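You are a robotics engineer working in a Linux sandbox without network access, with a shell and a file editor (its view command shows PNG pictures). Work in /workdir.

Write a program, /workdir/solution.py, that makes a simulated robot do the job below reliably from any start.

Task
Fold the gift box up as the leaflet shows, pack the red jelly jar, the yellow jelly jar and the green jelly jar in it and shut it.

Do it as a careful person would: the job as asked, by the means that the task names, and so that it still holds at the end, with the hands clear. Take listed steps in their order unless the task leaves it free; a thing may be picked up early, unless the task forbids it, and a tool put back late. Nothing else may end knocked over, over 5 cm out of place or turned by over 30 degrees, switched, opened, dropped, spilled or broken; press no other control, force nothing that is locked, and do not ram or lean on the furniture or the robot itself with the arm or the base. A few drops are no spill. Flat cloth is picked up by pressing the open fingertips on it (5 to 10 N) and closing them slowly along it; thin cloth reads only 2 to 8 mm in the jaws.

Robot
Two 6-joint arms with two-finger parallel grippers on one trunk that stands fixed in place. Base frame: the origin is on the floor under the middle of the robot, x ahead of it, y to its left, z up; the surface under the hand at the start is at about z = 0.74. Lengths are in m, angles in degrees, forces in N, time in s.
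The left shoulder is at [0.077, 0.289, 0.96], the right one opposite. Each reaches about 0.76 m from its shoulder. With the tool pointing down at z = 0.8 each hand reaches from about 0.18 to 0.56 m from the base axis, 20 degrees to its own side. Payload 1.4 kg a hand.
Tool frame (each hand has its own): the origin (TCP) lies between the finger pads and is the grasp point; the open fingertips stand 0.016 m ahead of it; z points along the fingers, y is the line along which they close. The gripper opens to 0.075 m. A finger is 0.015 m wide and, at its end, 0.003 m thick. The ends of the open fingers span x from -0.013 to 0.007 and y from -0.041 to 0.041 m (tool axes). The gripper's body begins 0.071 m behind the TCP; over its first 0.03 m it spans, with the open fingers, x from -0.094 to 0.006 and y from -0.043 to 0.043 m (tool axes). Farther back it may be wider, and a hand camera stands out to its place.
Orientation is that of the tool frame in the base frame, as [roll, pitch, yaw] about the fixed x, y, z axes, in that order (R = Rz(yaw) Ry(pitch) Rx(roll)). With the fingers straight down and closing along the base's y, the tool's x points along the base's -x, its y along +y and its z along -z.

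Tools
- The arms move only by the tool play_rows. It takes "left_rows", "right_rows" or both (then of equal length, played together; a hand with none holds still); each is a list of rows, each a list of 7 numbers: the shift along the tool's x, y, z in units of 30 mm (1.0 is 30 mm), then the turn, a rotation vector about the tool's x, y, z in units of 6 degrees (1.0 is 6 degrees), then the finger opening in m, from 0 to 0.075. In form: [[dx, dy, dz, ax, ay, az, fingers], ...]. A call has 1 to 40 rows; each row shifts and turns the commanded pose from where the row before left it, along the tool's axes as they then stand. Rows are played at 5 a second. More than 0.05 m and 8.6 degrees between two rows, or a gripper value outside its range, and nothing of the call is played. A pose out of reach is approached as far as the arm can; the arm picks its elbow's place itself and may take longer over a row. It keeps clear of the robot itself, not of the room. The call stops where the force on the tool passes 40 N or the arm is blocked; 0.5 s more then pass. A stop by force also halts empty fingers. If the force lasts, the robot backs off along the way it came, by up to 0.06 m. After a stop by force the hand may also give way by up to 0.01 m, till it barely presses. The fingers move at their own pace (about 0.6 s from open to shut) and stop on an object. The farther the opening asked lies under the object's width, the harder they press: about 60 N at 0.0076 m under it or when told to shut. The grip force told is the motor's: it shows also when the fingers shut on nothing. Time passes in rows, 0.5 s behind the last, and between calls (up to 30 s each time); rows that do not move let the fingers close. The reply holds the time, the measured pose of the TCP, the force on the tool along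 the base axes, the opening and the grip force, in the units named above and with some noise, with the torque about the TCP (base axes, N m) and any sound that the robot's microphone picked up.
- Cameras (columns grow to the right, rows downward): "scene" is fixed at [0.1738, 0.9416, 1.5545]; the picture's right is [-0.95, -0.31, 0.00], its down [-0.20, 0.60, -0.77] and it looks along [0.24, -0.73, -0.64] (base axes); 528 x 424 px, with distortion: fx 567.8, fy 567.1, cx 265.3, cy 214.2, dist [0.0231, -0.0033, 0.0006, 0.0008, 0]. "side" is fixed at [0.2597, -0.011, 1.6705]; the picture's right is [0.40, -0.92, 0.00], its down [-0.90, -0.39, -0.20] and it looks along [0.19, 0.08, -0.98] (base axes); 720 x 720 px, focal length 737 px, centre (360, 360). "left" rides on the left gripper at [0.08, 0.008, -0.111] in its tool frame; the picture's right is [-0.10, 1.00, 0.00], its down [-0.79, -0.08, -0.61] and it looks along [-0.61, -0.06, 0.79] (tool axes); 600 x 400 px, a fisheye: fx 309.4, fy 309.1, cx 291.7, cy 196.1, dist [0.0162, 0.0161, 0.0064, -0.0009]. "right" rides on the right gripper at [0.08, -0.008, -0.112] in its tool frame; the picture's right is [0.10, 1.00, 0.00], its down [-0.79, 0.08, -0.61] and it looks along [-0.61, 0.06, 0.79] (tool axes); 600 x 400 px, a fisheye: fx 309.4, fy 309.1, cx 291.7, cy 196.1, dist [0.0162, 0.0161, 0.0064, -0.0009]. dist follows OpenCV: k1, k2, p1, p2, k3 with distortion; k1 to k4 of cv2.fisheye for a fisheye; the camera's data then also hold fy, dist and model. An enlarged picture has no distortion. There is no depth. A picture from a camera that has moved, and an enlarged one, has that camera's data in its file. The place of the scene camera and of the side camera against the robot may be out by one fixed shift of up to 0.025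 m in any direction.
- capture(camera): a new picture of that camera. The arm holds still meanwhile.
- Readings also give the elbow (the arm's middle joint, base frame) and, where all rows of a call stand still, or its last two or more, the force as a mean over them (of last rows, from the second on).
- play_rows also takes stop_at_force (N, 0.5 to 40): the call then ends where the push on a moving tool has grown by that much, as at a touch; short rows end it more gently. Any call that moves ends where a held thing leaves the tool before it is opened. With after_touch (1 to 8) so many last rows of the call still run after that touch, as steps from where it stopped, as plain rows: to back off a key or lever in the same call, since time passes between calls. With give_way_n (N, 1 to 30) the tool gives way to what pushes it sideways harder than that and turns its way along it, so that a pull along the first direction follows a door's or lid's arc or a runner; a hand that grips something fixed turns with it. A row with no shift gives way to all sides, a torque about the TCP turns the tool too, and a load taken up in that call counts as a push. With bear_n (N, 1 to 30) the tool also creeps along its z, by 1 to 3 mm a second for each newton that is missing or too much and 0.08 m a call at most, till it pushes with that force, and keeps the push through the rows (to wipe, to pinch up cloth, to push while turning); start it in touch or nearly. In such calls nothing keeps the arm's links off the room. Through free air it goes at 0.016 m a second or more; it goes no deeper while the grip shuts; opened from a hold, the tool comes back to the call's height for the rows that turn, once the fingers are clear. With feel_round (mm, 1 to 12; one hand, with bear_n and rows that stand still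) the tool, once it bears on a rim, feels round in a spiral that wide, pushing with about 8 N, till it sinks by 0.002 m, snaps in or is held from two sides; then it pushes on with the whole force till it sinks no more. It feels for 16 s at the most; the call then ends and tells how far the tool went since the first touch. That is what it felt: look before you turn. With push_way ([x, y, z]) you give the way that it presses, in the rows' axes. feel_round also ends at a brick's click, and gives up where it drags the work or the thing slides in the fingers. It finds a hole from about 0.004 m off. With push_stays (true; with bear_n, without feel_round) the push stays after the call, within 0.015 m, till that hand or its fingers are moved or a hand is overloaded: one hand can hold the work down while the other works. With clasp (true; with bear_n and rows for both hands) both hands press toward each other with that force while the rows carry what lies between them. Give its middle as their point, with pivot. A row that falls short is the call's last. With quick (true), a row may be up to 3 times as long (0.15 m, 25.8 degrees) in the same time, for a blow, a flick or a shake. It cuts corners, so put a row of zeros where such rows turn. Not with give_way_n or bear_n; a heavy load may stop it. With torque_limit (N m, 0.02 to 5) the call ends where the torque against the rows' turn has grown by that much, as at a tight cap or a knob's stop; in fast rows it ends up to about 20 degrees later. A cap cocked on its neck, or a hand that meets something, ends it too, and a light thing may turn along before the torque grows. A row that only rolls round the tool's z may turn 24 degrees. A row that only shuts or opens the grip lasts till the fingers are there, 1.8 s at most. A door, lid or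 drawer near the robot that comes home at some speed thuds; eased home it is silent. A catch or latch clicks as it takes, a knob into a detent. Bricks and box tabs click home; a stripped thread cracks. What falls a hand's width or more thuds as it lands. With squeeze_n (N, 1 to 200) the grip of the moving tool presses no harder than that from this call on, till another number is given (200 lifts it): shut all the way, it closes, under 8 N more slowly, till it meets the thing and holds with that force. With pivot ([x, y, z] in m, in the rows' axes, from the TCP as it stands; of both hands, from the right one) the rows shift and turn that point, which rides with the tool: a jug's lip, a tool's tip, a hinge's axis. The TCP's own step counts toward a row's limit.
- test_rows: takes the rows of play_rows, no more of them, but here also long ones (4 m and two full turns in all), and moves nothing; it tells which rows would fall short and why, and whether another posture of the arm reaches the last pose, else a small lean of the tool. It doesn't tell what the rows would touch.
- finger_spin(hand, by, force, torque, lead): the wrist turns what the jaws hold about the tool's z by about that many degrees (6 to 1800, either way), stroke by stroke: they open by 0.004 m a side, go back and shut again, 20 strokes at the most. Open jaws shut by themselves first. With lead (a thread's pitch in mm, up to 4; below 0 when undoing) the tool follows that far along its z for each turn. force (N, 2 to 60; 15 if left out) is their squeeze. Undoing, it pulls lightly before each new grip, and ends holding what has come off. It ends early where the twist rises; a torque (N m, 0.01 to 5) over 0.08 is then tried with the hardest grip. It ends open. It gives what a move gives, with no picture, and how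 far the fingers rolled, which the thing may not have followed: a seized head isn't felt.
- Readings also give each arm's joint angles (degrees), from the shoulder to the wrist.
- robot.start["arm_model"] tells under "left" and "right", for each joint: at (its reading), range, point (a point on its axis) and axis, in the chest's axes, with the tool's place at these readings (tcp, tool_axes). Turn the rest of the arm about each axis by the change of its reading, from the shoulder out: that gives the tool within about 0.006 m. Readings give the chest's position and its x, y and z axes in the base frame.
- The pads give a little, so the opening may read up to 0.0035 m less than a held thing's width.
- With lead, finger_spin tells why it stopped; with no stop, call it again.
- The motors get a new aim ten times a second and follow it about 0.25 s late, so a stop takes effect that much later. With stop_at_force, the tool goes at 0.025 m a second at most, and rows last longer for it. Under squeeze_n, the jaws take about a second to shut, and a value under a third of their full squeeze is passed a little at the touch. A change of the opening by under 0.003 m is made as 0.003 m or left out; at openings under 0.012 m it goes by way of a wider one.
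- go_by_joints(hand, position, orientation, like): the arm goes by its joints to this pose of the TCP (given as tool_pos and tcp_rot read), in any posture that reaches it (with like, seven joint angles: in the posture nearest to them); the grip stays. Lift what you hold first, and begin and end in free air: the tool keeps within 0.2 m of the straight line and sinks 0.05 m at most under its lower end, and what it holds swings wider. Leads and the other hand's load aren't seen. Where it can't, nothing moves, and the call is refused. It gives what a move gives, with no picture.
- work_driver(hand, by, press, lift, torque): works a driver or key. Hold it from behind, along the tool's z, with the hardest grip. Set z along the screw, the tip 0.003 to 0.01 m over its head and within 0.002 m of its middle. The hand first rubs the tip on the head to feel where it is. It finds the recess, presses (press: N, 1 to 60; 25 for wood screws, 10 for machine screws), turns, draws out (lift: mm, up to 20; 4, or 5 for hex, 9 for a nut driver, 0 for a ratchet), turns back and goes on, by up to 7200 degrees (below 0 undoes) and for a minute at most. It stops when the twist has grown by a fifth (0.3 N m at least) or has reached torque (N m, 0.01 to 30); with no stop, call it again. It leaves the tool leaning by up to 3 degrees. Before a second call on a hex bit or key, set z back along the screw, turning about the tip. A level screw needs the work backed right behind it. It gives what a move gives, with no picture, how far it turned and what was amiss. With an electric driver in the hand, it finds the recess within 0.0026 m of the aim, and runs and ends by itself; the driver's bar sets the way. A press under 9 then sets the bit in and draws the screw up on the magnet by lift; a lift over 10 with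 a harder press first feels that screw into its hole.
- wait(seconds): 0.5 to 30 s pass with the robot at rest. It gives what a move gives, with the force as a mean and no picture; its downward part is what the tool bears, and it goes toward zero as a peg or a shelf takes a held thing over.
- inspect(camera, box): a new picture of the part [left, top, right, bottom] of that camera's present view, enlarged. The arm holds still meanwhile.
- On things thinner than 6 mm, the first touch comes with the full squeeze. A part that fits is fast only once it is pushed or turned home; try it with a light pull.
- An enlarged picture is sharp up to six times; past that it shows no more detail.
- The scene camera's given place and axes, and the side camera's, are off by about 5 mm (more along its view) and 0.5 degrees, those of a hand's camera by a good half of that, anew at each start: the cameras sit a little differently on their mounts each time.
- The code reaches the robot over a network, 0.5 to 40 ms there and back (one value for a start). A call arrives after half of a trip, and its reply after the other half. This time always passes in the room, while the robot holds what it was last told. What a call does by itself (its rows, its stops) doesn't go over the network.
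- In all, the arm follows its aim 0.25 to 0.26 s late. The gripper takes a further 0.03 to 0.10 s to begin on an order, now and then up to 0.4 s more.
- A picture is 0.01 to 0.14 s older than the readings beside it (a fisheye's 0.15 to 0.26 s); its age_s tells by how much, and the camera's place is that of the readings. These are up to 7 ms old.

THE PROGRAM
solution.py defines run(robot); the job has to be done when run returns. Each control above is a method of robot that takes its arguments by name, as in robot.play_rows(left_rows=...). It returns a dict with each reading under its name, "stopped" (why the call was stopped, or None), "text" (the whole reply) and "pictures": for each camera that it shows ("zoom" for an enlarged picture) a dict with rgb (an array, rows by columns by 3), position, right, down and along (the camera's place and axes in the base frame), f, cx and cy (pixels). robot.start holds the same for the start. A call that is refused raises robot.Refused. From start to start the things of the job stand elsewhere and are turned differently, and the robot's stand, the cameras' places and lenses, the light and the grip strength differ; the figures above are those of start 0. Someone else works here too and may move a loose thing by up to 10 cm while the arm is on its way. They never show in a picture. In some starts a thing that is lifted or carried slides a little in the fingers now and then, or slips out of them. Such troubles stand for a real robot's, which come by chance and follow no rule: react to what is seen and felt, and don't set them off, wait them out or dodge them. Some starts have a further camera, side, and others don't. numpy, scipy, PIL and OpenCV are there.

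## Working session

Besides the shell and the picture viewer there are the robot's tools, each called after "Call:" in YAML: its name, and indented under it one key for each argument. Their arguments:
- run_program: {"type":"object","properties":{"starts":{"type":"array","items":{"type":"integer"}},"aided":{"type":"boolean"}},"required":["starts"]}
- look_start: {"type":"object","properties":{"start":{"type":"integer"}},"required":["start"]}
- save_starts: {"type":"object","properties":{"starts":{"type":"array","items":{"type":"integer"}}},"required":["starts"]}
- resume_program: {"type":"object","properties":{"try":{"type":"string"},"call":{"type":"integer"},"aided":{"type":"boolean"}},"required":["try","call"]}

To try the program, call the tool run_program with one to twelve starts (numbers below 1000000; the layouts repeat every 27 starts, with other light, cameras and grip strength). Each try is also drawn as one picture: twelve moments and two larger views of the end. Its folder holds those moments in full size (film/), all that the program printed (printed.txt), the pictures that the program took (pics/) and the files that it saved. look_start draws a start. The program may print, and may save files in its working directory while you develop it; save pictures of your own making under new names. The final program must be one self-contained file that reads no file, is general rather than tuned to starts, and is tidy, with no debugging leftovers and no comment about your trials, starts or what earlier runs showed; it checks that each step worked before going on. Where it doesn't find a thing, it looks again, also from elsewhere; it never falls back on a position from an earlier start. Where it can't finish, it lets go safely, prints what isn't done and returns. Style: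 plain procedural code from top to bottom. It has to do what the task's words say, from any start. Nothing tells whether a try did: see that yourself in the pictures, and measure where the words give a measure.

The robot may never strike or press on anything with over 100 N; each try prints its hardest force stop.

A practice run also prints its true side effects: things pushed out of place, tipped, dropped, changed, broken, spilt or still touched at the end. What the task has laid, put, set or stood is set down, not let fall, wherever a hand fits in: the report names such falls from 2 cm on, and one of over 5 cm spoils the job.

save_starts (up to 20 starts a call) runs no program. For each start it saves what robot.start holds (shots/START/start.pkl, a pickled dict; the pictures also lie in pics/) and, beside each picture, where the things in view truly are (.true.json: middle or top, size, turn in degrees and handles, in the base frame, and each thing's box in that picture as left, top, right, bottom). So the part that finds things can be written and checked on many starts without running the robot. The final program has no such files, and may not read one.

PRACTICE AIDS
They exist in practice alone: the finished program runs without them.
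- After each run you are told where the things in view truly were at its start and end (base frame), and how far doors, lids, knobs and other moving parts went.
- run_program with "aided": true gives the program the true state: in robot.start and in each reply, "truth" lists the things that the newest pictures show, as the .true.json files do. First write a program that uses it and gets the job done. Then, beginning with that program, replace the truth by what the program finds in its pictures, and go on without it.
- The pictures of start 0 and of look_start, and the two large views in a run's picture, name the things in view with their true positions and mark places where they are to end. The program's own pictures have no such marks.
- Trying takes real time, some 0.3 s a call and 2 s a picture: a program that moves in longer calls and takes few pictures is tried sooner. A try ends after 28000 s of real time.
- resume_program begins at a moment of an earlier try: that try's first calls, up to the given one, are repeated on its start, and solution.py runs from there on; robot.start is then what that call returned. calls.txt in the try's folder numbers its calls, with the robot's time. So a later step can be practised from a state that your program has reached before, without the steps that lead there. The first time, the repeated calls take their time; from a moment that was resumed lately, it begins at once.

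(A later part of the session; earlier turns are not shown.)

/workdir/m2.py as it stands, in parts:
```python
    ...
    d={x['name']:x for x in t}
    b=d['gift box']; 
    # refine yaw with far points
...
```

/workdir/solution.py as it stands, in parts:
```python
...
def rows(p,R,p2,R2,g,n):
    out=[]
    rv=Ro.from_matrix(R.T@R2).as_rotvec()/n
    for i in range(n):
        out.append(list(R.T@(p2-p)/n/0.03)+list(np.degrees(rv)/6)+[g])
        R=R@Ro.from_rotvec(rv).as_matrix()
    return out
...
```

```bash
cd /workdir; d=$(ls -d runs/* | tail -1); ls $d/pics; cat $d/calls.txt; cat $d/printed.txt
```

```text
000_left.json
000_left.png
000_right.json
000_right.png
000_scene.json
000_scene.png
000_side.json
000_side.png
001_zoom.json
001_zoom.png
002_zoom.json
002_zoom.png
003_zoom.json
003_zoom.png
004_zoom.json
004_zoom.png
005_zoom.json
005_zoom.png
012_right.json
012_right.png
013_zoom.json
013_zoom.png
016_zoom.json
016_zoom.png
019_zoom.json
019_zoom.png
021_zoom.json
021_zoom.png
1 0.1 s inspect
2 0.1 s inspect
3 0.1 s inspect
4 0.1 s inspect
5 0.2 s inspect
6 2.3 s play_rows
7 3.2 s play_rows
8 4.2 s play_rows
9 5.1 s play_rows
10 5.1 s test_rows
11 5.1 s capture
12 5.1 s inspect
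13 6.1 s wait
14 9.4 s play_rows
15 9.5 s inspect
16 14.0 s play_rows
17 14.0 s inspect
18 15.8 s play_rows
19 15.8 s inspect
/workdir/runs/006_start7
0.7003562450408936 clock: 2.3
left_tool_pos: [0.257, 0.0944, 1.0036]
left_tcp_rot: [179.9, 0.3, 179.7]
left_ft_force: [-0.1, 0.1, -0.8]
left_wrist_torque: [0.02, 0.0, 0.02]
left_opening: 0.0749
left_gripper_force: 0.0
left_joint angles: [40.6, 9.9, 0.0, 88.5, 81.5, 90.2, 40.3]
left_elbow: [0.1092, 0.2581, 1.22]
right_tool_pos: [0.3485, -0.1491, 0.9513]
right_tcp_rot: [-180.0, -0.1, 179.8]
right_ft_force: [-1.5, -0.5, -0.2]
right_wrist_torque: [0.01, 0.01, 0.04]
right_opening: 0.0
right_gripper_force: 40.3
right_joint angles: [24.3, 20.8, 0.0, 86.5, 72.8, 90.0, 24.6]
right_elbow: [0.164, -0.253, 1.207]
right joints allow a turn about the tool's z of: [90.0, -150.0]
chest position: [0.0, 0.0001, 0.9601]
chest axes: [[1.0, 0.0, 0.0], [0.0, 1.0, 0.0], [0.0, 0.0, 1.0]] dict_keys(['stopped', 'text', 'clock', 'left_tool_pos', 'left_tcp_rot', 'left_ft_force', 'left_wrist_torque', 'left_opening', 'left_gripper_force', 'left_joint angles', 'left_elbow', 'right_tool_pos', 'right_tcp_rot', 'right_ft_force', 'right_wrist_torque', 'right_opening', 'right_gripper_force', 'right_joint angles', 'right_elbow', "right joints allow a turn about the tool's z of", 'chest position', 'chest axes', 'pictures']) dict_keys([])
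0.28600311279296875 clock: 3.2
left_tool_pos: [0.257, 0.0944, 1.0036]
left_tcp_rot: [179.9, 0.3, 179.7]
left_ft_force: [-0.4, -0.6, -0.3]
left_mean force: [-0.09, 0.12, 0.04]
left_wrist_torque: [0.0, -0.01, 0.02]
left_opening: 0.0749
left_gripper_force: 0.1
left_joint angles: [40.6, 9.9, 0.0, 88.5, 81.5, 90.2, 40.3]
left_elbow: [0.1092, 0.2581, 1.22]
right_tool_pos: [0.3489, -0.1492, 0.9512]
right_tcp_rot: [-180.0, 0.0, 179.7]
right_ft_force: [-1.7, -0.5, 0.6]
right_mean force: [-0.37, -0.14, -0.07]
right_wrist_torque: [0.02, 0.0, 0.0]
right_opening: 0.0
right_gripper_force: 40.8
right_joint angles: [24.3, 20.8, 0.0, 86.5, 72.7, 90.0, 24.6]
right_elbow: [0.164, -0.253, 1.207]
right joints allow a turn about the tool's z of: [90.0, -150.0]
chest position: [0.0, 0.0001, 0.9601]
chest axes: [[1.0, 0.0, 0.0], [0.0, 1.0, 0.0], [0.0, 0.0, 1.0]]
0.2880105972290039 clock: 4.2
left_tool_pos: [0.257, 0.0944, 1.0036]
left_tcp_rot: [179.9, 0.3, 179.7]
left_ft_force: [0.5, 0.3, 0.4]
left_mean force: [-0.03, 0.47, 0.0]
left_wrist_torque: [-0.01, -0.02, -0.01]
left_opening: 0.0749
left_gripper_force: 0.2
left_joint angles: [40.6, 9.9, 0.0, 88.5, 81.5, 90.2, 40.3]
left_elbow: [0.1092, 0.2581, 1.22]
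right_tool_pos: [0.3489, -0.1492, 0.9512]
right_tcp_rot: [-180.0, 0.0, 179.7]
right_ft_force: [-0.2, -1.1, -0.1]
right_mean force: [-0.22, -0.16, 0.54]
right_wrist_torque: [0.0, 0.01, -0.02]
right_opening: 0.0
right_gripper_force: 40.4
right_joint angles: [24.3, 20.8, 0.0, 86.5, 72.7, 90.0, 24.6]
right_elbow: [0.164, -0.253, 1.207]
right joints allow a turn about the tool's z of: [90.0, -150.0]
chest position: [0.0, 0.0001, 0.9601]
chest axes: [[1.0, 0.0, 0.0], [0.0, 1.0, 0.0], [0.0, 0.0, 1.0]]
0.2982206344604492 clock: 5.1
left_tool_pos: [0.2571, 0.0944, 1.0036]
left_tcp_rot: [179.9, 0.3, 179.7]
left_ft_force: [-1.7, -0.7, 1.2]
left_mean force: [-0.24, 0.23, 0.02]
left_wrist_torque: [0.01, -0.03, -0.01]
left_opening: 0.0749
left_gripper_force: 0.1
left_joint angles: [40.6, 9.9, 0.0, 88.5, 81.5, 90.2, 40.3]
left_elbow: [0.1092, 0.2581, 1.22]
right_tool_pos: [0.3489, -0.1492, 0.9511]
right_tcp_rot: [-180.0, 0.0, 179.7]
right_ft_force: [-0.2, 0.1, 0.1]
right_mean force: [-0.49, -0.11, 0.14]
right_wrist_torque: [-0.01, -0.02, 0.0]
right_opening: 0.0
right_gripper_force: 40.0
right_joint angles: [24.3, 20.8, 0.0, 86.5, 72.7, 90.0, 24.6]
right_elbow: [0.164, -0.253, 1.207]
right joints allow a turn about the tool's z of: [90.0, -150.0]
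chest position: [0.0, 0.0001, 0.9601]
chest axes: [[1.0, 0.0, 0.0], [0.0, 1.0, 0.0], [0.0, 0.0, 1.0]]
{'stopped': None, 'text': 'right hand would fall short: row 1 (row 1: joint 2 at its end (1 is at the shoulder); short by 0.021 m and 0.0 degrees; no clear posture reaches the last pose from here; it does with the tool turned by [11.0, -11.0, 0.0] degrees about the base axes)', 'right hand would fall short': 'row 1 (row 1: joint 2 at its end (1 is at the shoulder); short by 0.021 m and 0.0 degrees; no clear posture reaches the last pose from here; it does with the tool turned by [11.0, -11.0, 0.0] degrees about the base axes)', 'pictures': {}}
0.6667940616607666 taken
1.371471643447876 2.76 times; it has an f, cx and cy of its own {'position': array([ 0.2687, -0.1558,  1.0629]), 'right': array([-0.0923,  0.9958,  0.0011]), 'down': array([0.7868, 0.0723, 0.6129]), 'along': array([ 0.6102,  0.0575, -0.7902]), 'f': 855.4, 'cx': 273.1, 'cy': 351.2, 'age_s': 0.179, 'rgb': (600, 600, 3)}
clock: 6.1
left_tool_pos: [0.2571, 0.0944, 1.0036]
left_tcp_rot: [179.9, 0.3, 179.7]
left_ft_force: [0.2, 0.5, 0.0]
left_mean force: [-0.3, 0.4, -0.02]
left_wrist_torque: [0.02, 0.0, -0.01]
left_opening: 0.0749
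left_gripper_force: 0.0
left_joint angles: [40.6, 9.9, 0.0, 88.5, 81.5, 90.2, 40.3]
left_elbow: [0.1092, 0.2581, 1.22]
right_tool_pos: [0.3489, -0.1492, 0.9511]
right_tcp_rot: [-180.0, 0.0, 179.7]
right_ft_force: [-0.9, -0.5, 0.7]
right_mean force: [-0.44, -0.11, -0.11]
right_wrist_torque: [0.0, 0.02, -0.01]
right_opening: 0.0
right_gripper_force: 40.4
right_joint angles: [24.3, 20.8, 0.0, 86.5, 72.7, 90.0, 24.6]
right_elbow: [0.164, -0.253, 1.207]
chest position: [0.0, 0.0001, 0.9601]
chest axes: [[1.0, 0.0, 0.0], [0.0, 1.0, 0.0], [0.0, 0.0, 1.0]]
clock: 9.4
left_tool_pos: [0.257, 0.0944, 1.0036]
left_tcp_rot: [179.9, 0.3, 179.7]
left_ft_force: [-0.6, -0.4, -0.4]
left_wrist_torque: [0.0, 0.04, -0.04]
left_opening: 0.0749
left_gripper_force: 0.1
left_joint angles: [40.6, 9.9, 0.0, 88.5, 81.5, 90.2, 40.3]
left_elbow: [0.1092, 0.2581, 1.22]
right_tool_pos: [0.4515, -0.0499, 0.9496]
right_tcp_rot: [100.4, 0.5, -179.9]
right_ft_force: [0.7, 0.3, 0.7]
right_wrist_torque: [0.03, -0.03, 0.0]
right_opening: 0.0
right_gripper_force: 40.2
right_joint angles: [11.3, 37.2, 0.0, 100.1, -4.3, 15.3, 47.4]
right_elbow: [0.236, -0.2651, 1.17]
right joints allow a turn about the tool's z of: [70.0, -170.0]
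chest position: [0.0, 0.0001, 0.9601]
chest axes: [[1.0, 0.0, 0.0], [0.0, 1.0, 0.0], [0.0, 0.0, 1.0]]
clock: 14.0
left_tool_pos: [0.2571, 0.0944, 1.0036]
left_tcp_rot: [179.9, 0.3, 179.7]
left_ft_force: [1.1, -0.1, -0.6]
left_wrist_torque: [0.02, -0.03, 0.02]
left_opening: 0.0749
left_gripper_force: 0.0
left_joint angles: [40.6, 9.9, 0.0, 88.5, 81.5, 90.2, 40.3]
left_elbow: [0.11, 0.257, 1.2201]
right_tool_pos: [0.5984, -0.1495, 0.9761]
right_tcp_rot: [176.3, 79.1, 176.7]
right_ft_force: [-1.0, -0.3, 0.7]
right_wrist_torque: [0.01, 0.03, 0.04]
right_opening: 0.0
right_gripper_force: 40.5
right_joint angles: [21.2, 23.8, 0.0, 112.6, -34.7, 110.4, 4.8]
right_elbow: [0.178, -0.2539, 1.202]
right joints allow a turn about the tool's z of: [110.0, -120.0]
chest position: [0.0, 0.0001, 0.9601]
chest axes: [[1.0, 0.0, 0.0], [0.0, 1.0, 0.0], [0.0, 0.0, 1.0]]
```

View /workdir/runs/006_start7/pics/001_zoom.png

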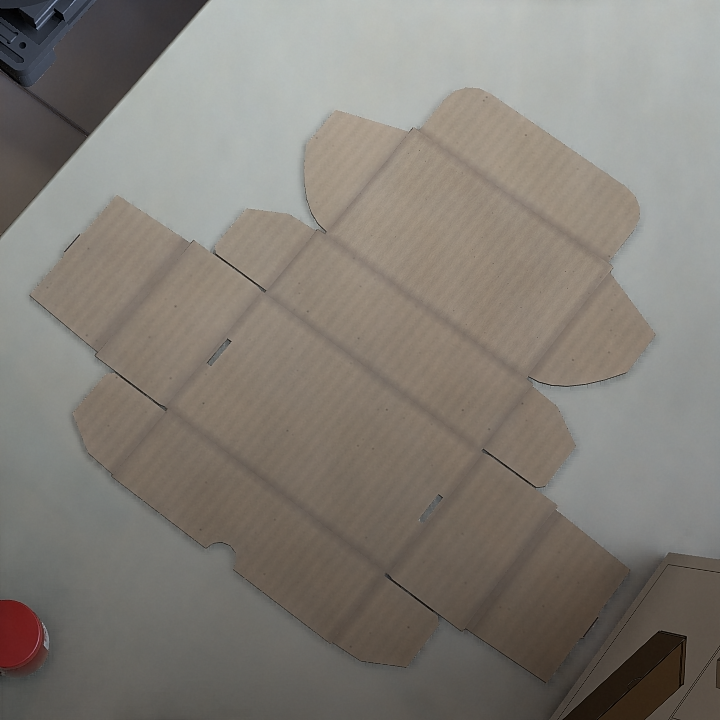

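```bash
cd /workdir/runs/006_start7/pics; python3 -c "
import cv2,numpy as np
r=lambda n:cv2.resize(cv2.imread(n),(600,600))
cv2.imwrite('/tmp/a.png',np.vstack([np.hstack([r('013_zoom.png'),r('016_zoom.png')]),np.hstack([r('019_zoom.png'),r('021_zoom.png')])]))
"
```

```text
(no output)
```

View /tmp/a.png

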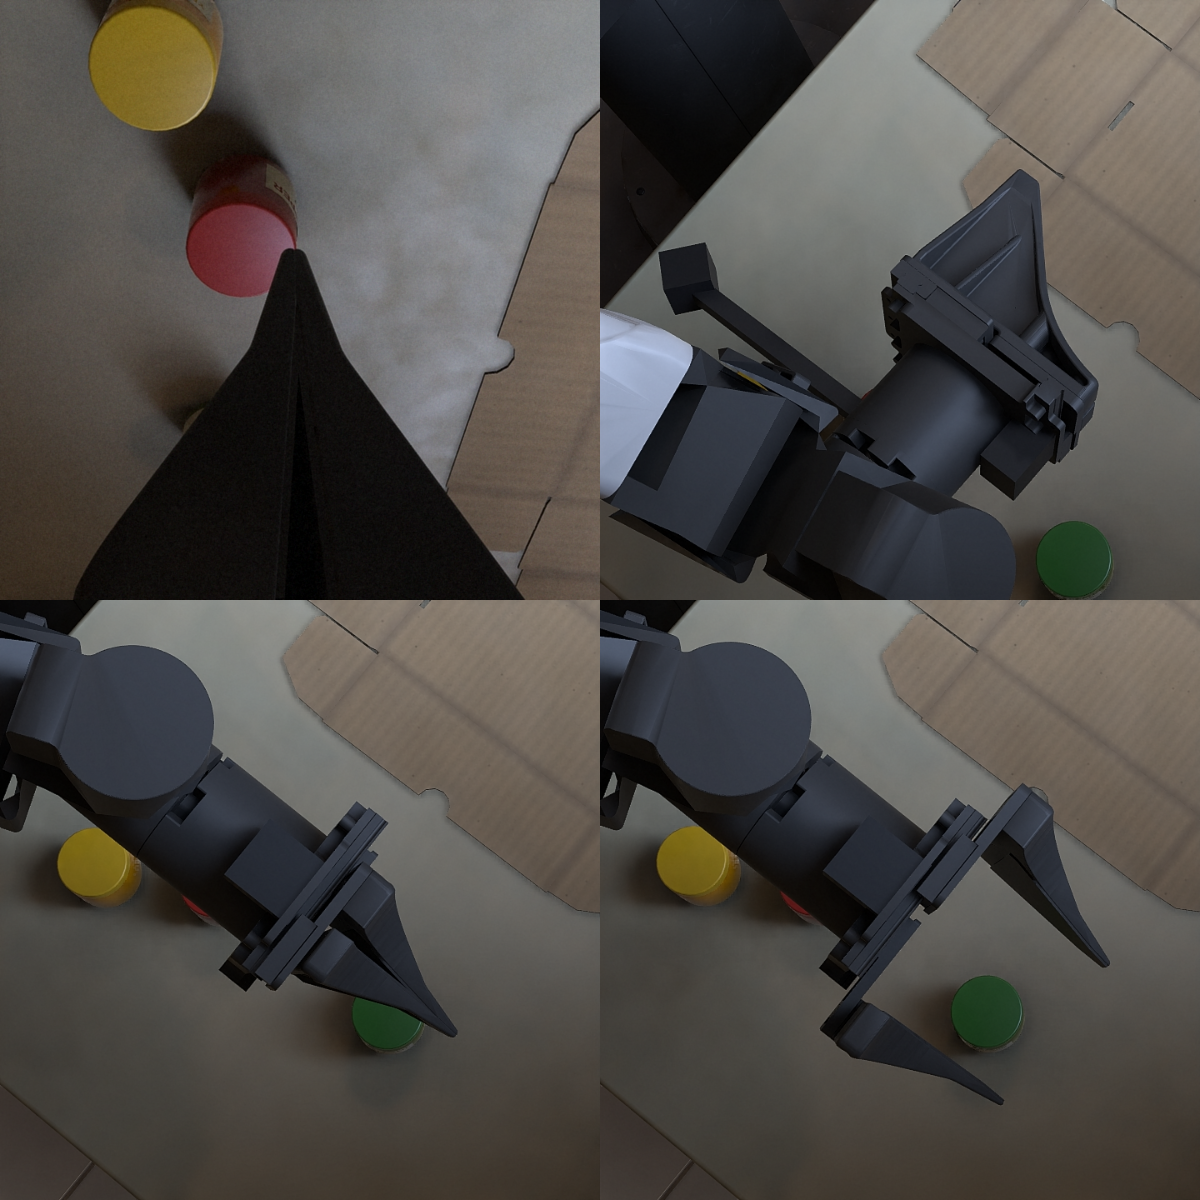

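View /workdir/runs/006_start7/film.png

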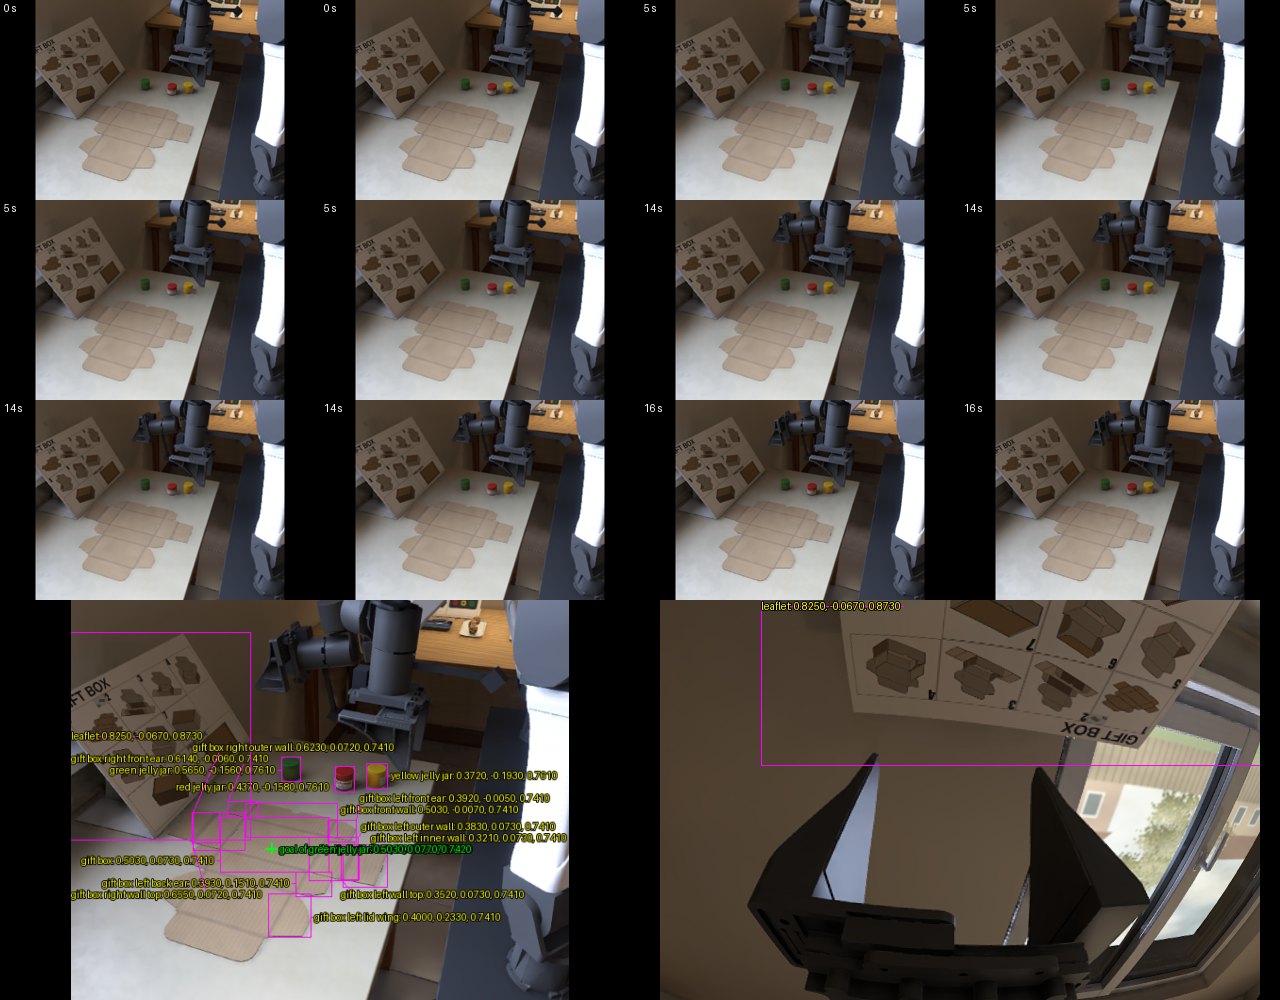

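```bash
mkdir -p /workdir/dev; cd /workdir; cat > dev/lib0.py <<'E'
import numpy as np, pickle, time, os, cv2
from scipy.spatial.transform import Rotation as Ro
np.set_printoptions(precision=4,suppress=True,linewidth=170)
DOWN=np.diag([-1,1,-1.])
def rot(ax,deg): return Ro.from_euler(ax,deg,degrees=True).as_matrix()
def rotv(v,deg): return Ro.from_rotvec(np.array(v,float)/np.linalg.norm(v)*np.radians(deg)).as_matrix()
class S: pass
G=S()
def pose(h,r=None):
    r=r or G.r
    return np.array(r[h+'_tool_pos']), Ro.from_euler('xyz',r[h+'_tcp_rot'],degrees=True).as_matrix()
def init(robot,cmd=None):
    G.robot=robot; G.r=robot.start
    G.cmd={h:list(pose(h))+[G.r[h+'_opening']] for h in ('left','right')}
    if cmd: G.cmd.update(cmd)
    G.n=0
def play(paths,**kw):
    """paths: hand -> list of (p,R,g), one for each row"""
    n=max(len(v) for v in paths.values())
    for a in range(0,n,40):
        args={}
        for h,v in paths.items():
            v=v+[v[-1]]*(n-len(v))
            p,R,g=G.cmd[h]; rows=[]
            for p2,R2,g2 in v[a:a+40]:
                rows.append([float(x) for x in list(R.T@(p2-p)/0.03)+list(np.degrees(Ro.from_matrix(R.T@R2).as_rotvec())/6)+[min(0.075,max(0,g2))]])
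                p,R,g=p2,R2,g2
            G.cmd[h]=[p,R,g]; args[h+'_rows']=rows
        G.r=G.robot.play_rows(**args,**kw)
        extra=[l for l in G.r['text'].split('\n') if not any(l.startswith(k) for k in ('left_','right_','clock','chest','left joints','right joints'))]
        if extra: print('   !',extra)
        if G.r['stopped']:
            print('STOPPED',G.r['stopped'])
            for h in paths: G.cmd[h]=list(pose(h))+[G.cmd[h][2]]
            return False
    return True
def line(h,wps,step=0.02,turn=6):
    p,R,g=G.cmd[h]; out=[]
    for w in wps:
        p2=np.array(w[0],float) if w[0] is not None else p; R2=w[1] if len(w)>1 and w[1] is not None else R; g2=w[2] if len(w)>2 and w[2] is not None else g
        rv=Ro.from_matrix(R.T@R2).as_rotvec()
        n=max(1,int(np.ceil(max(np.linalg.norm(p2-p)/step,np.degrees(np.linalg.norm(rv))/turn))))
        for i in range(1,n+1): out.append((p+(p2-p)*i/n,R@Ro.from_rotvec(rv*i/n).as_matrix(),g2))
        p,R,g=p2,R2,g2
    return out
def go(h,p=None,R=None,g=None,step=0.03,turn=8,**kw): return play({h:line(h,[(p,R,g)],step,turn)},**kw)
def by(h,d,step=0.01,**kw): return go(h,G.cmd[h][0]+np.array(d),step=step,**kw)
def st(h,tag=''):
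    p,R=pose(h); c=G.cmd[h]
    print(tag,h[0],'p',np.round(p*1000,1),'err',np.round((p-c[0])*1000,1),'rot',np.round(np.degrees(Ro.from_matrix(R@c[1].T).as_rotvec()),1),'F',G.r[h+'_ft_force'],'open',G.r[h+'_opening'])
def zoom(cam,P,half,name=None):
    c=G.cams[cam] if hasattr(G,'cams') else G.robot.start['pictures'][cam]
    d=np.array(P)-c['position']; z=d@c['along']
    u=c['cx']+c['f']*(d@c['right'])/z; v=c['cy']+c['f']*(d@c['down'])/z
    h=half*c['f']/z; H,W=c['rgb'].shape[:2]
    r=G.robot.inspect(camera=cam,box=[int(np.clip(a,0,m)) for a,m in ((u-h,W),(v-h,H),(u+h,W),(v+h,H))])
    if name: 
        G.n+=1; cv2.imwrite(f'v{G.n:02d}_{name}.jpg',r['pictures']['zoom']['rgb'][...,::-1])
    return r
def things(r):
    t=r['truth']
    if isinstance(t,dict): t=t['things']
    return {x['name'].replace('gift box ',''):x for x in t}
def angles(r):
    t=things(r)
    s=' '.join(''.join(w[0] for w in k.split()).upper()+'=%.0f'%v['now'] for k,v in sorted(t.items()) if 'now' in v)
    if 'gift box' in t: s+=' box %s %s tilt %s'%(t['gift box']['centre'],t['gift box']['yaw'],t['gift box'].get('tilt'))
    return s
E
cat > dev/e1.py <<'E'
def run(robot):
    init(robot)
    print(type(robot.start['truth']))
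    t=things(robot.start); b=t['gift box']; c=np.array(b['centre']); Rb=rot('z',b['yaw'])
    W=lambda x,y,z=0: c+Rb@np.array([x,y,z])/1000
    play({'left':line('left',[(W(-50,20,60),rot('z',-20)@DOWN,0.0)]),'right':line('right',[(W(40,-125,60),rot('z',b['yaw']+180)@DOWN,0.0)])})
    st('left');st('right')
    go('left',W(-50,20,28),step=0.01); st('left')
    for i in range(14):
        by('left',[0,0,-0.002]); st('left')
    for i in range(3):
        by('left',[0,0,0]); st('left')
    go('right',W(40,-125,28),step=0.01); st('right')
    for i in range(10):
        by('right',[0,0,-0.002]); st('right')
    r=zoom('scene',W(40,-110,0),0.08,'a'); print(angles(r))
    for i in range(10):
        by('right',Rb@[0,0.002,0]); st('right')
    r=zoom('scene',W(40,-110,0),0.08,'a'); print(angles(r))
    for i in range(8):
        by('right',Rb@[0,0.001,0.003]); st('right')
        r=zoom('scene',W(40,-110,0),0.08,'a'); print(angles(r))
E
cat > dev/mk.sh <<'E'
#!/bin/bash
cd /workdir/dev; cat "$@" > ../solution.py
E
cat > dev/sheet.py <<'E'
import sys,glob,cv2,numpy as np,os
d=sorted(glob.glob('/workdir/runs/*'),key=os.path.getmtime)[-1] if len(sys.argv)<2 or sys.argv[1]=='-' else glob.glob('/workdir/runs/'+sys.argv[1]+'*')[0]
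fs=sorted(glob.glob(d+'/v*.jpg'))
if len(sys.argv)>2 and sys.argv[2]!='-': fs=eval('[fs[i] for i in np.r_[%s] if i<len(fs)]'%sys.argv[2])
n=len(fs); cols=int(sys.argv[3]) if len(sys.argv)>3 else (2 if n<=4 else 3 if n<=9 else 4)
w=min(700,1400//cols); ims=[]
for f in fs:
    im=cv2.imread(f); s=w/max(im.shape[:2]); im=cv2.resize(im,None,fx=s,fy=s,interpolation=cv2.INTER_AREA)
    im=(255*(np.clip(im/max(60,np.percentile(im,99.5)),0,1))**0.8).astype(np.uint8)
    cv2.putText(im,os.path.basename(f)[1:-4],(4,16),0,0.55,(0,255,255),1); ims.append(im)
h=max(i.shape[0] for i in ims); rows=(n+cols-1)//cols
o=np.zeros((rows*h,cols*w,3),np.uint8)
for k,im in enumerate(ims): o[k//cols*h:k//cols*h+im.shape[0],k%cols*w:k%cols*w+im.shape[1]]=im
cv2.imwrite('/tmp/s.jpg',o); print(d,n)
E
chmod +x dev/mk.sh; dev/mk.sh lib0.py e1.py
```

```text
(no output)
```

Call:
run_program:
  starts: [19]
  aided: true

```text
start 19: the program ran to its end; ended at 39 s after 58 calls; force stops 0; side effects: gift is still touched; picture: runs/007_start19/film.png
truly, at the start (base frame, m): gift box middle [0.478, 0.036, 0.741], turned -84.0 degrees; red jelly jar middle [0.467, -0.251, 0.761], turned 82.0 degrees; gift box inside top [0.482, 0.036, 0.742], turned -84.0 degrees; yellow jelly jar middle [0.615, -0.329, 0.761], turned 88.0 degrees; green jelly jar middle [0.62, -0.232, 0.761], turned -156.0 degrees; gift box front wall middle [0.399, 0.027, 0.741], turned to 0.0 degrees (shut 90.0, open 0.0); gift box left front ear middle [0.389, 0.138, 0.741], turned to -0.0 degrees (shut 90.0, open 0.0); gift box right inner wall middle [0.497, -0.145, 0.741], turned to -0.0 degrees (shut 90.0, open 0.0); gift box right front ear middle [0.411, -0.083, 0.741], turned to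 -0.0 degrees (shut 90.0, open 0.0); gift box right wall top middle [0.493, -0.115, 0.741], turned to -0.0 degrees (shut 90.0, open 0.0); gift box right outer wall middle [0.49, -0.084, 0.741], turned to -0.0 degrees (shut 90.0, open 0.0); gift box left outer wall middle [0.466, 0.155, 0.741], turned to -0.0 degrees (shut 90.0, open 0.0); gift box left wall top middle [0.462, 0.186, 0.741], turned to -0.0 degrees (shut 90.0, open 0.0); gift box left inner wall middle [0.459, 0.216, 0.741], turned to -0.0 degrees (shut 90.0, open 0.0); gift box right back ear middle [0.567, -0.066, 0.741], turned to 0.0 degrees (shut 90.0, open 0.0); gift box back wall middle [0.558, 0.044, 0.741], turned to -0.0 degrees (shut 90.0, open 0.0)
truly, at the end (base frame, m): gift box middle [0.478, 0.036, 0.741], turned -84.0 degrees; red jelly jar middle [0.467, -0.251, 0.761], turned 82.0 degrees; gift box inside top [0.482, 0.036, 0.742], turned -84.0 degrees; yellow jelly jar middle [0.615, -0.329, 0.761], turned 88.0 degrees; green jelly jar middle [0.62, -0.232, 0.761], turned -156.0 degrees; gift box front wall middle [0.399, 0.027, 0.741], turned to 0.7 degrees (shut 90.0, open 0.0); gift box left outer wall middle [0.466, 0.155, 0.741], turned to 0.0 degrees (shut 90.0, open 0.0); gift box back wall middle [0.558, 0.044, 0.741], turned to 0.0 degrees (shut 90.0, open 0.0); gift box right front ear middle [0.411, -0.083, 0.741], turned to -0.0 degrees (shut 90.0, open 0.0); gift box left back ear middle [0.544, 0.154, 0.741], turned to 0.0 degrees (shut 90.0, open 0.0); gift box left wall top middle [0.462, 0.186, 0.741], turned to -0.0 degrees (shut 90.0, open 0.0); gift box left front ear middle [0.389, 0.138, 0.741], turned to 0.0 degrees (shut 90.0, open 0.0); gift box left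 inner wall middle [0.459, 0.216, 0.741], turned to -0.0 degrees (shut 90.0, open 0.0); gift box right outer wall middle [0.49, -0.084, 0.741], turned to 0.0 degrees (shut 90.0, open 0.0); gift box lid middle [0.636, 0.052, 0.741], turned to -0.0 degrees (shut 90.0, open 0.0); gift box left lid wing middle [0.626, 0.155, 0.741], turned to 0.0 degrees (shut 90.0, open 0.0)
truly, parts that move: gift box front wall turns from 90 (shut) to 0 (open) degrees: 0 at the start, 0 to 2.7 on the way, 0.7 at the end; gift box left front ear turns from 90 (shut) to 0 (open) degrees: -0 at the start, -0 to -0 on the way, 0 at the end; gift box right inner wall turns from 90 (shut) to 0 (open) degrees: -0 at the start, -0 to -0 on the way, -0 at the end; gift box right front ear turns from 90 (shut) to 0 (open) degrees: -0 at the start, -0 to -0 on the way, -0 at the end; gift box right wall top turns from 90 (shut) to 0 (open) degrees: -0 at the start, -0 to -0 on the way, -0 at the end; gift box right outer wall turns from 90 (shut) to 0 (open) degrees: -0 at the start, -0 to -0 on the way, 0 at the end; gift box left outer wall turns from 90 (shut) to 0 (open) degrees: -0 at the start, -0 to -0 on the way, 0 at the end; gift box left wall top turns from 90 (shut) to 0 (open) degrees: -0 at the start, -0 to -0 on the way, -0 at the end
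.0
 r p [359.  -18.1 756.2] err [-4.8 -1.9  7.2] rot [-0.8  0.6 -0.4] F [-1.9, 1.8, 13.1] open 0.0
 r p [359.3 -18.4 756.1] err [-6.5 -2.4  7.1] rot [-0.8  0.9 -0.5] F [-3.5, -0.6, 12.1] open 0.0
 r p [359.6 -18.4 756.2] err [-8.2 -2.6  7.2] rot [-0.9  1.3 -0.6] F [-4.9, 0.9, 12.1] open 0.0
 r p [359.8 -18.4 756.1] err [-10.   -2.8   7.1] rot [-1.1  1.8 -0.7] F [-5.0, 0.3, 13.3] open 0.0
 r p [360.2 -18.7 756.2] err [-11.6  -3.3   7.2] rot [-1.   2.2 -0.9] F [-5.7, 0.8, 13.5] open 0.0
 r p [360.5 -18.6 756.4] err [-13.3  -3.4   7.4] rot [-1.   2.7 -1.1] F [-5.7, 0.9, 13.2] open 0.0
 r p [360.7 -18.7 756.3] err [-15.1  -3.7   7.3] rot [-0.9  3.  -1.2] F [-6.6, 1.1, 14.8] open 0.0
 r p [360.7 -18.4 756.4] err [-17.1  -3.6   7.4] rot [-0.9  3.4 -1.3] F [-5.9, 0.8, 13.8] open 0.0
BW=0 FW=0 LBE=0 LFE=0 LIW=-0 LLW=0 LOW=0 LWT=-0 L=-0 RFE=-0 ROW=0 box [0.478, 0.036, 0.741] -84.0 tilt 0
 r p [361.  -18.3 756.9] err [-17.8  -3.6   4.9] rot [-0.7  3.5 -1.3] F [-5.0, 1.8, 9.9] open 0.0
BW=0 FW=0 LBE=0 LFE=0 LIW=-0 LLW=0 LOW=0 LWT=-0 L=-0 RFE=-0 ROW=0 box [0.478, 0.036, 0.741] -84.0 tilt 0
 r p [374.5 -15.7 757.5] err [-5.2 -1.2  2.5] rot [-0.1  0.8 -0.5] F [-0.4, 0.3, 0.7] open 0.0
BW=0 FW=0 LBE=0 LFE=0 LIW=-0 LLW=0 LOW=0 LWT=-0 L=-0 RFE=-0 ROW=0 box [0.478, 0.036, 0.741] -84.0 tilt 0
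 r p [375.4 -15.4 758.4] err [-5.3 -1.   0.4] rot [-0.1  0.8 -0.4] F [-2.3, -1.0, 0.2] open 0.0
BW=0 FW=1 LBE=0 LFE=0 LIW=-0 LLW=0 LOW=0 LWT=-0 L=-0 RFE=-0 ROW=0 box [0.478, 0.036, 0.741] -84.0 tilt 0
 r p [375.8 -15.4 760.7] err [-5.9 -1.1 -0.3] rot [-0.2  1.  -0.5] F [-2.2, -0.7, -1.0] open 0.0
BW=0 FW=3 LBE=0 LFE=0 LIW=-0 LLW=0 LOW=0 LWT=-0 L=-0 RFE=-0 ROW=0 box [0.478, 0.036, 0.741] -84.0 tilt 0
 r p [377.4 -15.2 763.2] err [-5.3 -1.  -0.8] rot [-0.2  0.9 -0.4] F [-1.4, -0.7, -0.6] open 0.0
BW=0 FW=1 LBE=0 LFE=0 LIW=-0 LLW=0 LOW=0 LWT=-0 L=-0 RFE=-0 ROW=0 box [0.478, 0.036, 0.741] -84.0 tilt 0
 r p [381.5 -13.6 765.2] err [-2.2  0.5 -1.8] rot [ 0.2  0.3 -0.2] F [0.2, 0.6, -0.5] open 0.0
BW=0 FW=1 LBE=0 LFE=0 LIW=-0 LLW=0 LOW=0 LWT=-0 L=-0 RFE=-0 ROW=0 box [0.478, 0.036, 0.741] -84.0 tilt 0
 r p [383.2 -13.8 767.6] err [-1.5  0.2 -2.4] rot [ 0.2  0.2 -0.2] F [0.1, 0.2, -0.2] open 0.0
BW=0 FW=1 LBE=0 LFE=0 LIW=-0 LLW=0 LOW=0 LWT=-0 L=-0 RFE=-0 ROW=0 box [0.478, 0.036, 0.741] -84.0 tilt 0
 r p [384.3 -13.8 770.6] err [-1.4  0.1 -2.4] rot [ 0.2  0.2 -0.2] F [0.5, 0.1, -1.4] open 0.0
BW=0 FW=1 LBE=0 LFE=0 LIW=-0 LLW=0 LOW=0 LWT=-0 L=-0 RFE=-0 ROW=0 box [0.478, 0.036, 0.741] -84.0 tilt 0
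```

```bash
cd /workdir; d=$(ls -d runs/* | tail -1); head -40 $d/printed.txt; python3 dev/sheet.py
```

```text
<class 'list'>
 l p [489.6  88.8 798.4] err [-3.1  1.  -2.6] rot [0.4 1.1 0.3] F [2.0, -1.9, -0.5] open 0.0
 r p [356.8 -18.4 801. ] err [-1.1 -1.6  0. ] rot [-0.   0.2 -0.4] F [-0.8, -1.7, 1.1] open 0.0
 l p [493.4  86.7 770.7] err [ 0.7 -1.1  1.7] rot [-0.3 -0.2  0.2] F [-3.2, 0.2, 0.3] open 0.0
 l p [492.3  87.3 768. ] err [-0.4 -0.5  1. ] rot [-0.3 -0.1  0.2] F [0.7, -0.1, -0.3] open 0.0
 l p [492.3  87.8 766.9] err [-0.4 -0.   1.9] rot [-0.1 -0.1  0.2] F [-1.5, 0.9, 0.9] open 0.0
 l p [491.7  87.3 764.5] err [-1.  -0.5  1.5] rot [-0.3 -0.1  0.2] F [-1.4, -0.4, 1.0] open 0.0
 l p [491.9  87.  762.8] err [-0.8 -0.8  1.8] rot [-0.3 -0.1  0.2] F [-0.5, 0.8, 0.0] open 0.0
 l p [491.5  86.8 761.2] err [-1.2 -1.   2.2] rot [-0.3 -0.1  0.1] F [-1.1, -0.3, 0.5] open 0.0
 l p [491.3  87.3 759.2] err [-1.4 -0.5  2.2] rot [-0.3 -0.1  0.2] F [-3.2, 0.9, 1.3] open 0.0
 l p [491.6  87.6 758.8] err [-1.1 -0.2  3.8] rot [-0.1 -0.1  0.2] F [-1.0, 1.4, 2.8] open 0.0
 l p [491.5  88.  758.1] err [-1.2  0.2  5.1] rot [-0.1 -0.1  0.2] F [-2.5, 1.4, 7.0] open 0.0
 l p [491.3  88.2 757.7] err [-1.4  0.4  6.7] rot [-0.1 -0.1  0.2] F [-2.8, 0.5, 8.2] open 0.0
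 l p [491.3  87.8 757.7] err [-1.4 -0.   8.7] rot [-0.1  0.   0.2] F [-1.1, 0.4, 9.5] open 0.0
 l p [490.7  88.1 757.1] err [-2.   0.3 10.1] rot [-0.1  0.   0.2] F [0.8, -0.5, 15.9] open 0.0
 l p [490.5  87.9 756.9] err [-2.2  0.1 11.9] rot [-0.1  0.1  0.2] F [-0.8, 0.4, 14.5] open 0.0
 l p [490.2  87.5 756.3] err [-2.5 -0.3 13.3] rot [-0.1  0.1  0.1] F [-0.1, -1.2, 17.6] open 0.0
 l p [490.3  88.5 756. ] err [-2.4  0.7 15. ] rot [-0.1  0.1  0.2] F [1.0, -1.8, 22.3] open 0.0
 l p [490.3  88.6 756. ] err [-2.4  0.8 15. ] rot [-0.1  0.1  0.2] F [0.8, -1.0, 21.1] open 0.0
 l p [490.3  88.6 756. ] err [-2.4  0.8 15. ] rot [-0.1  0.1  0.2] F [0.4, -0.8, 20.6] open 0.0
 l p [490.3  88.6 756. ] err [-2.4  0.8 15. ] rot [-0.1  0.1  0.2] F [1.2, -0.7, 21.4] open 0.0
 r p [358.3 -16.4 770.5] err [0.4 0.4 1.5] rot [ 0.1  0.2 -0.3] F [-0.6, -0.6, 0.5] open 0.0
 r p [358.6 -16.7 768.9] err [0.7 0.1 1.9] rot [-0.   0.2 -0.4] F [0.7, 0.4, 0.0] open 0.0
 r p [358.  -16.7 767.1] err [0.1 0.1 2.1] rot [ 0.1  0.2 -0.3] F [-0.6, -0.2, 0.8] open 0.0
 r p [357.8 -16.7 764. ] err [-0.1  0.1  1. ] rot [-0.   0.2 -0.3] F [-0.9, -1.0, 0.1] open 0.0
 r p [358.3 -16.9 762.6] err [ 0.4 -0.1  1.6] rot [ 0.1  0.2 -0.3] F [-1.4, -1.3, 1.1] open 0.0
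 r p [358.  -16.7 760.8] err [0.1 0.1 1.8] rot [ 0.1  0.2 -0.3] F [0.1, -0.8, 0.6] open 0.0
 r p [357.6 -16.8 759.4] err [-0.3  0.   2.4] rot [ 0.1  0.2 -0.3] F [0.4, 0.0, 0.2] open 0.0
 r p [357.3 -17.  757. ] err [-0.6 -0.2  2. ] rot [ 0.1  0.2 -0.3] F [-0.7, -0.7, 3.1] open 0.0
 r p [357.4 -17.3 756.5] err [-0.5 -0.5  3.5] rot [-0.   0.3 -0.3] F [-1.5, -0.4, 6.2] open 0.0
 r p [357.4 -17.2 756.2] err [-0.5 -0.4  5.2] rot [-0.1  0.3 -0.3] F [-1.3, -1.2, 8.2] open 0.0
 r p [357.9 -18.1 756.2] err [ 0.  -1.3  7.2] rot [-0.3 -0.  -0.3] F [-0.7, 1.3, 12.1] open 0.0
BW=0 FW=0 LBE=0 LFE=0 LIW=-0 LLW=0 LOW=0 LWT=-0 L=-0 RFE=-0 ROW=0 box [0.478, 0.036, 0.741] -84.0 tilt 0
 r p [358.4 -18.3 756.2] err [-1.5 -1.7  7.2] rot [-0.5  0.1 -0.3] F [-2.0, -0.2, 10.6] open 0.0
 r p [358.7 -18.  756. ] err [-3.1 -1.6  7. ] rot [-0.7  0.4 -0.4] F [-2.0, 0.2, 11.8] open 0.0
 r p [359.  -18.1 756.2] err [-4.8 -1.9  7.2] rot [-0.8  0.6 -0.4] F [-1.9, 1.8, 13.1] open 0.0
 r p [359.3 -18.4 756.1] err [-6.5 -2.4  7.1] rot [-0.8  0.9 -0.5] F [-3.5, -0.6, 12.1] open 0.0
 r p [359.6 -18.4 756.2] err [-8.2 -2.6  7.2] rot [-0.9  1.3 -0.6] F [-4.9, 0.9, 12.1] open 0.0
 r p [359.8 -18.4 756.1] err [-10.   -2.8   7.1] rot [-1.1  1.8 -0.7] F [-5.0, 0.3, 13.3] open 0.0
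 r p [360.2 -18.7 756.2] err [-11.6  -3.3   7.2] rot [-1.   2.2 -0.9] F [-5.7, 0.8, 13.5] open 0.0
/workdir/runs/007_start19 10
```

View /tmp/s.jpg

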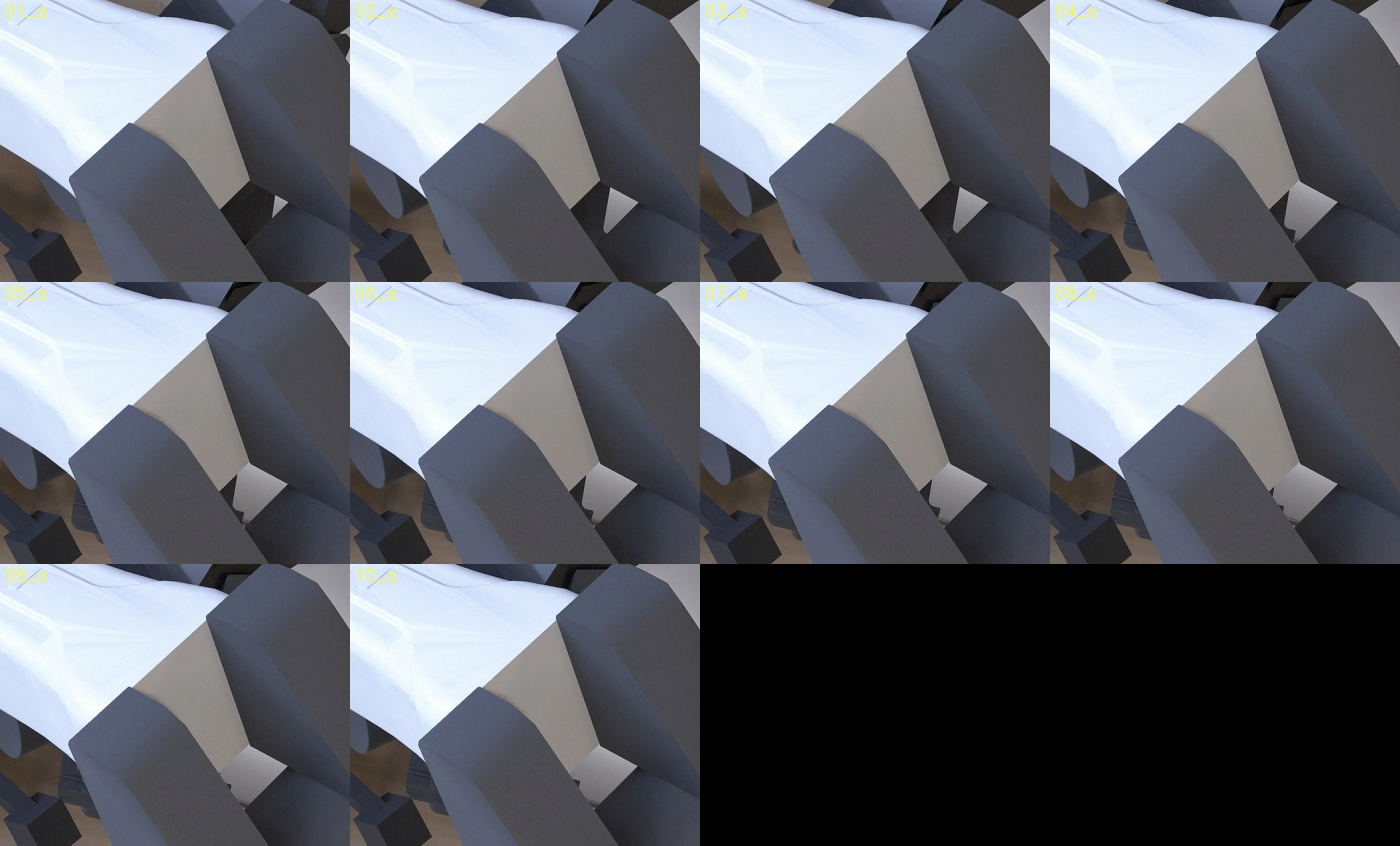

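```bash
cd /workdir; cat > dev/e2.py <<'E'
def grid(r,h,axes,name):
    c=r['pictures']['zoom']; im=c['rgb'][...,::-1].copy(); p,R=pose(h)
    a,b=axes
    s=4; U,V=np.meshgrid(np.arange(-130*s,130*s)/s/1000,np.arange(-230*s,40*s)/s/1000)
    P=p+U[...,None]*R[:,a]+V[...,None]*R[:,b]-c['position']
    z=P@c['along']
    o=cv2.remap(im,(c['cx']+c['f']*(P@c['right'])/z).astype('f'),(c['cy']+c['f']*(P@c['down'])/z).astype('f'),cv2.INTER_CUBIC)
    o=(255*(o/255)**0.6).astype(np.uint8); o2=o.copy()
    for k in range(-130,131,10):
        cv2.line(o2,((k+130)*s,0),((k+130)*s,2000),(0,0,255) if k==0 else (0,255,255) if k%50==0 else (255,255,255),1)
    for k in range(-230,41,10):
        cv2.line(o2,(0,(k+230)*s),(2000,(k+230)*s),(0,0,255) if k==0 else (0,255,255) if k%50==0 else (255,255,255),1)
    cv2.imwrite(name+'.png',cv2.addWeighted(o,0.6,o2,0.4,0))
def run(robot):
    init(robot)
    C=robot.start['pictures']['side']['position']
    go('left',[0.2,0.35,1.0])
    P=np.array([0.6,-0.1,1.0]); v=(P-C)/np.linalg.norm(P-C)
    z=np.array([1,0.3,0]); z=z-v*(z@v); z/=np.linalg.norm(z)
    Ra=np.column_stack([v,np.cross(z,v),z])
    Rb=np.column_stack([np.cross(v,z),v,z])
    for R,g,ax,n in [(Ra,0.075,(1,2),'yo'),(Ra,0.0,(1,2),'yc'),(Rb,0.0,(0,2),'xc')]:
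        go('right',P,R,g); by('right',[0,0,0]); st('right')
        grid(zoom('side',P-0.09*z,0.16),'right',ax,n)
        grid(zoom('side',P-0.02*z,0.06),'right',ax,n+'2')
E
dev/mk.sh lib0.py e2.py
```

```text
(no output)
```

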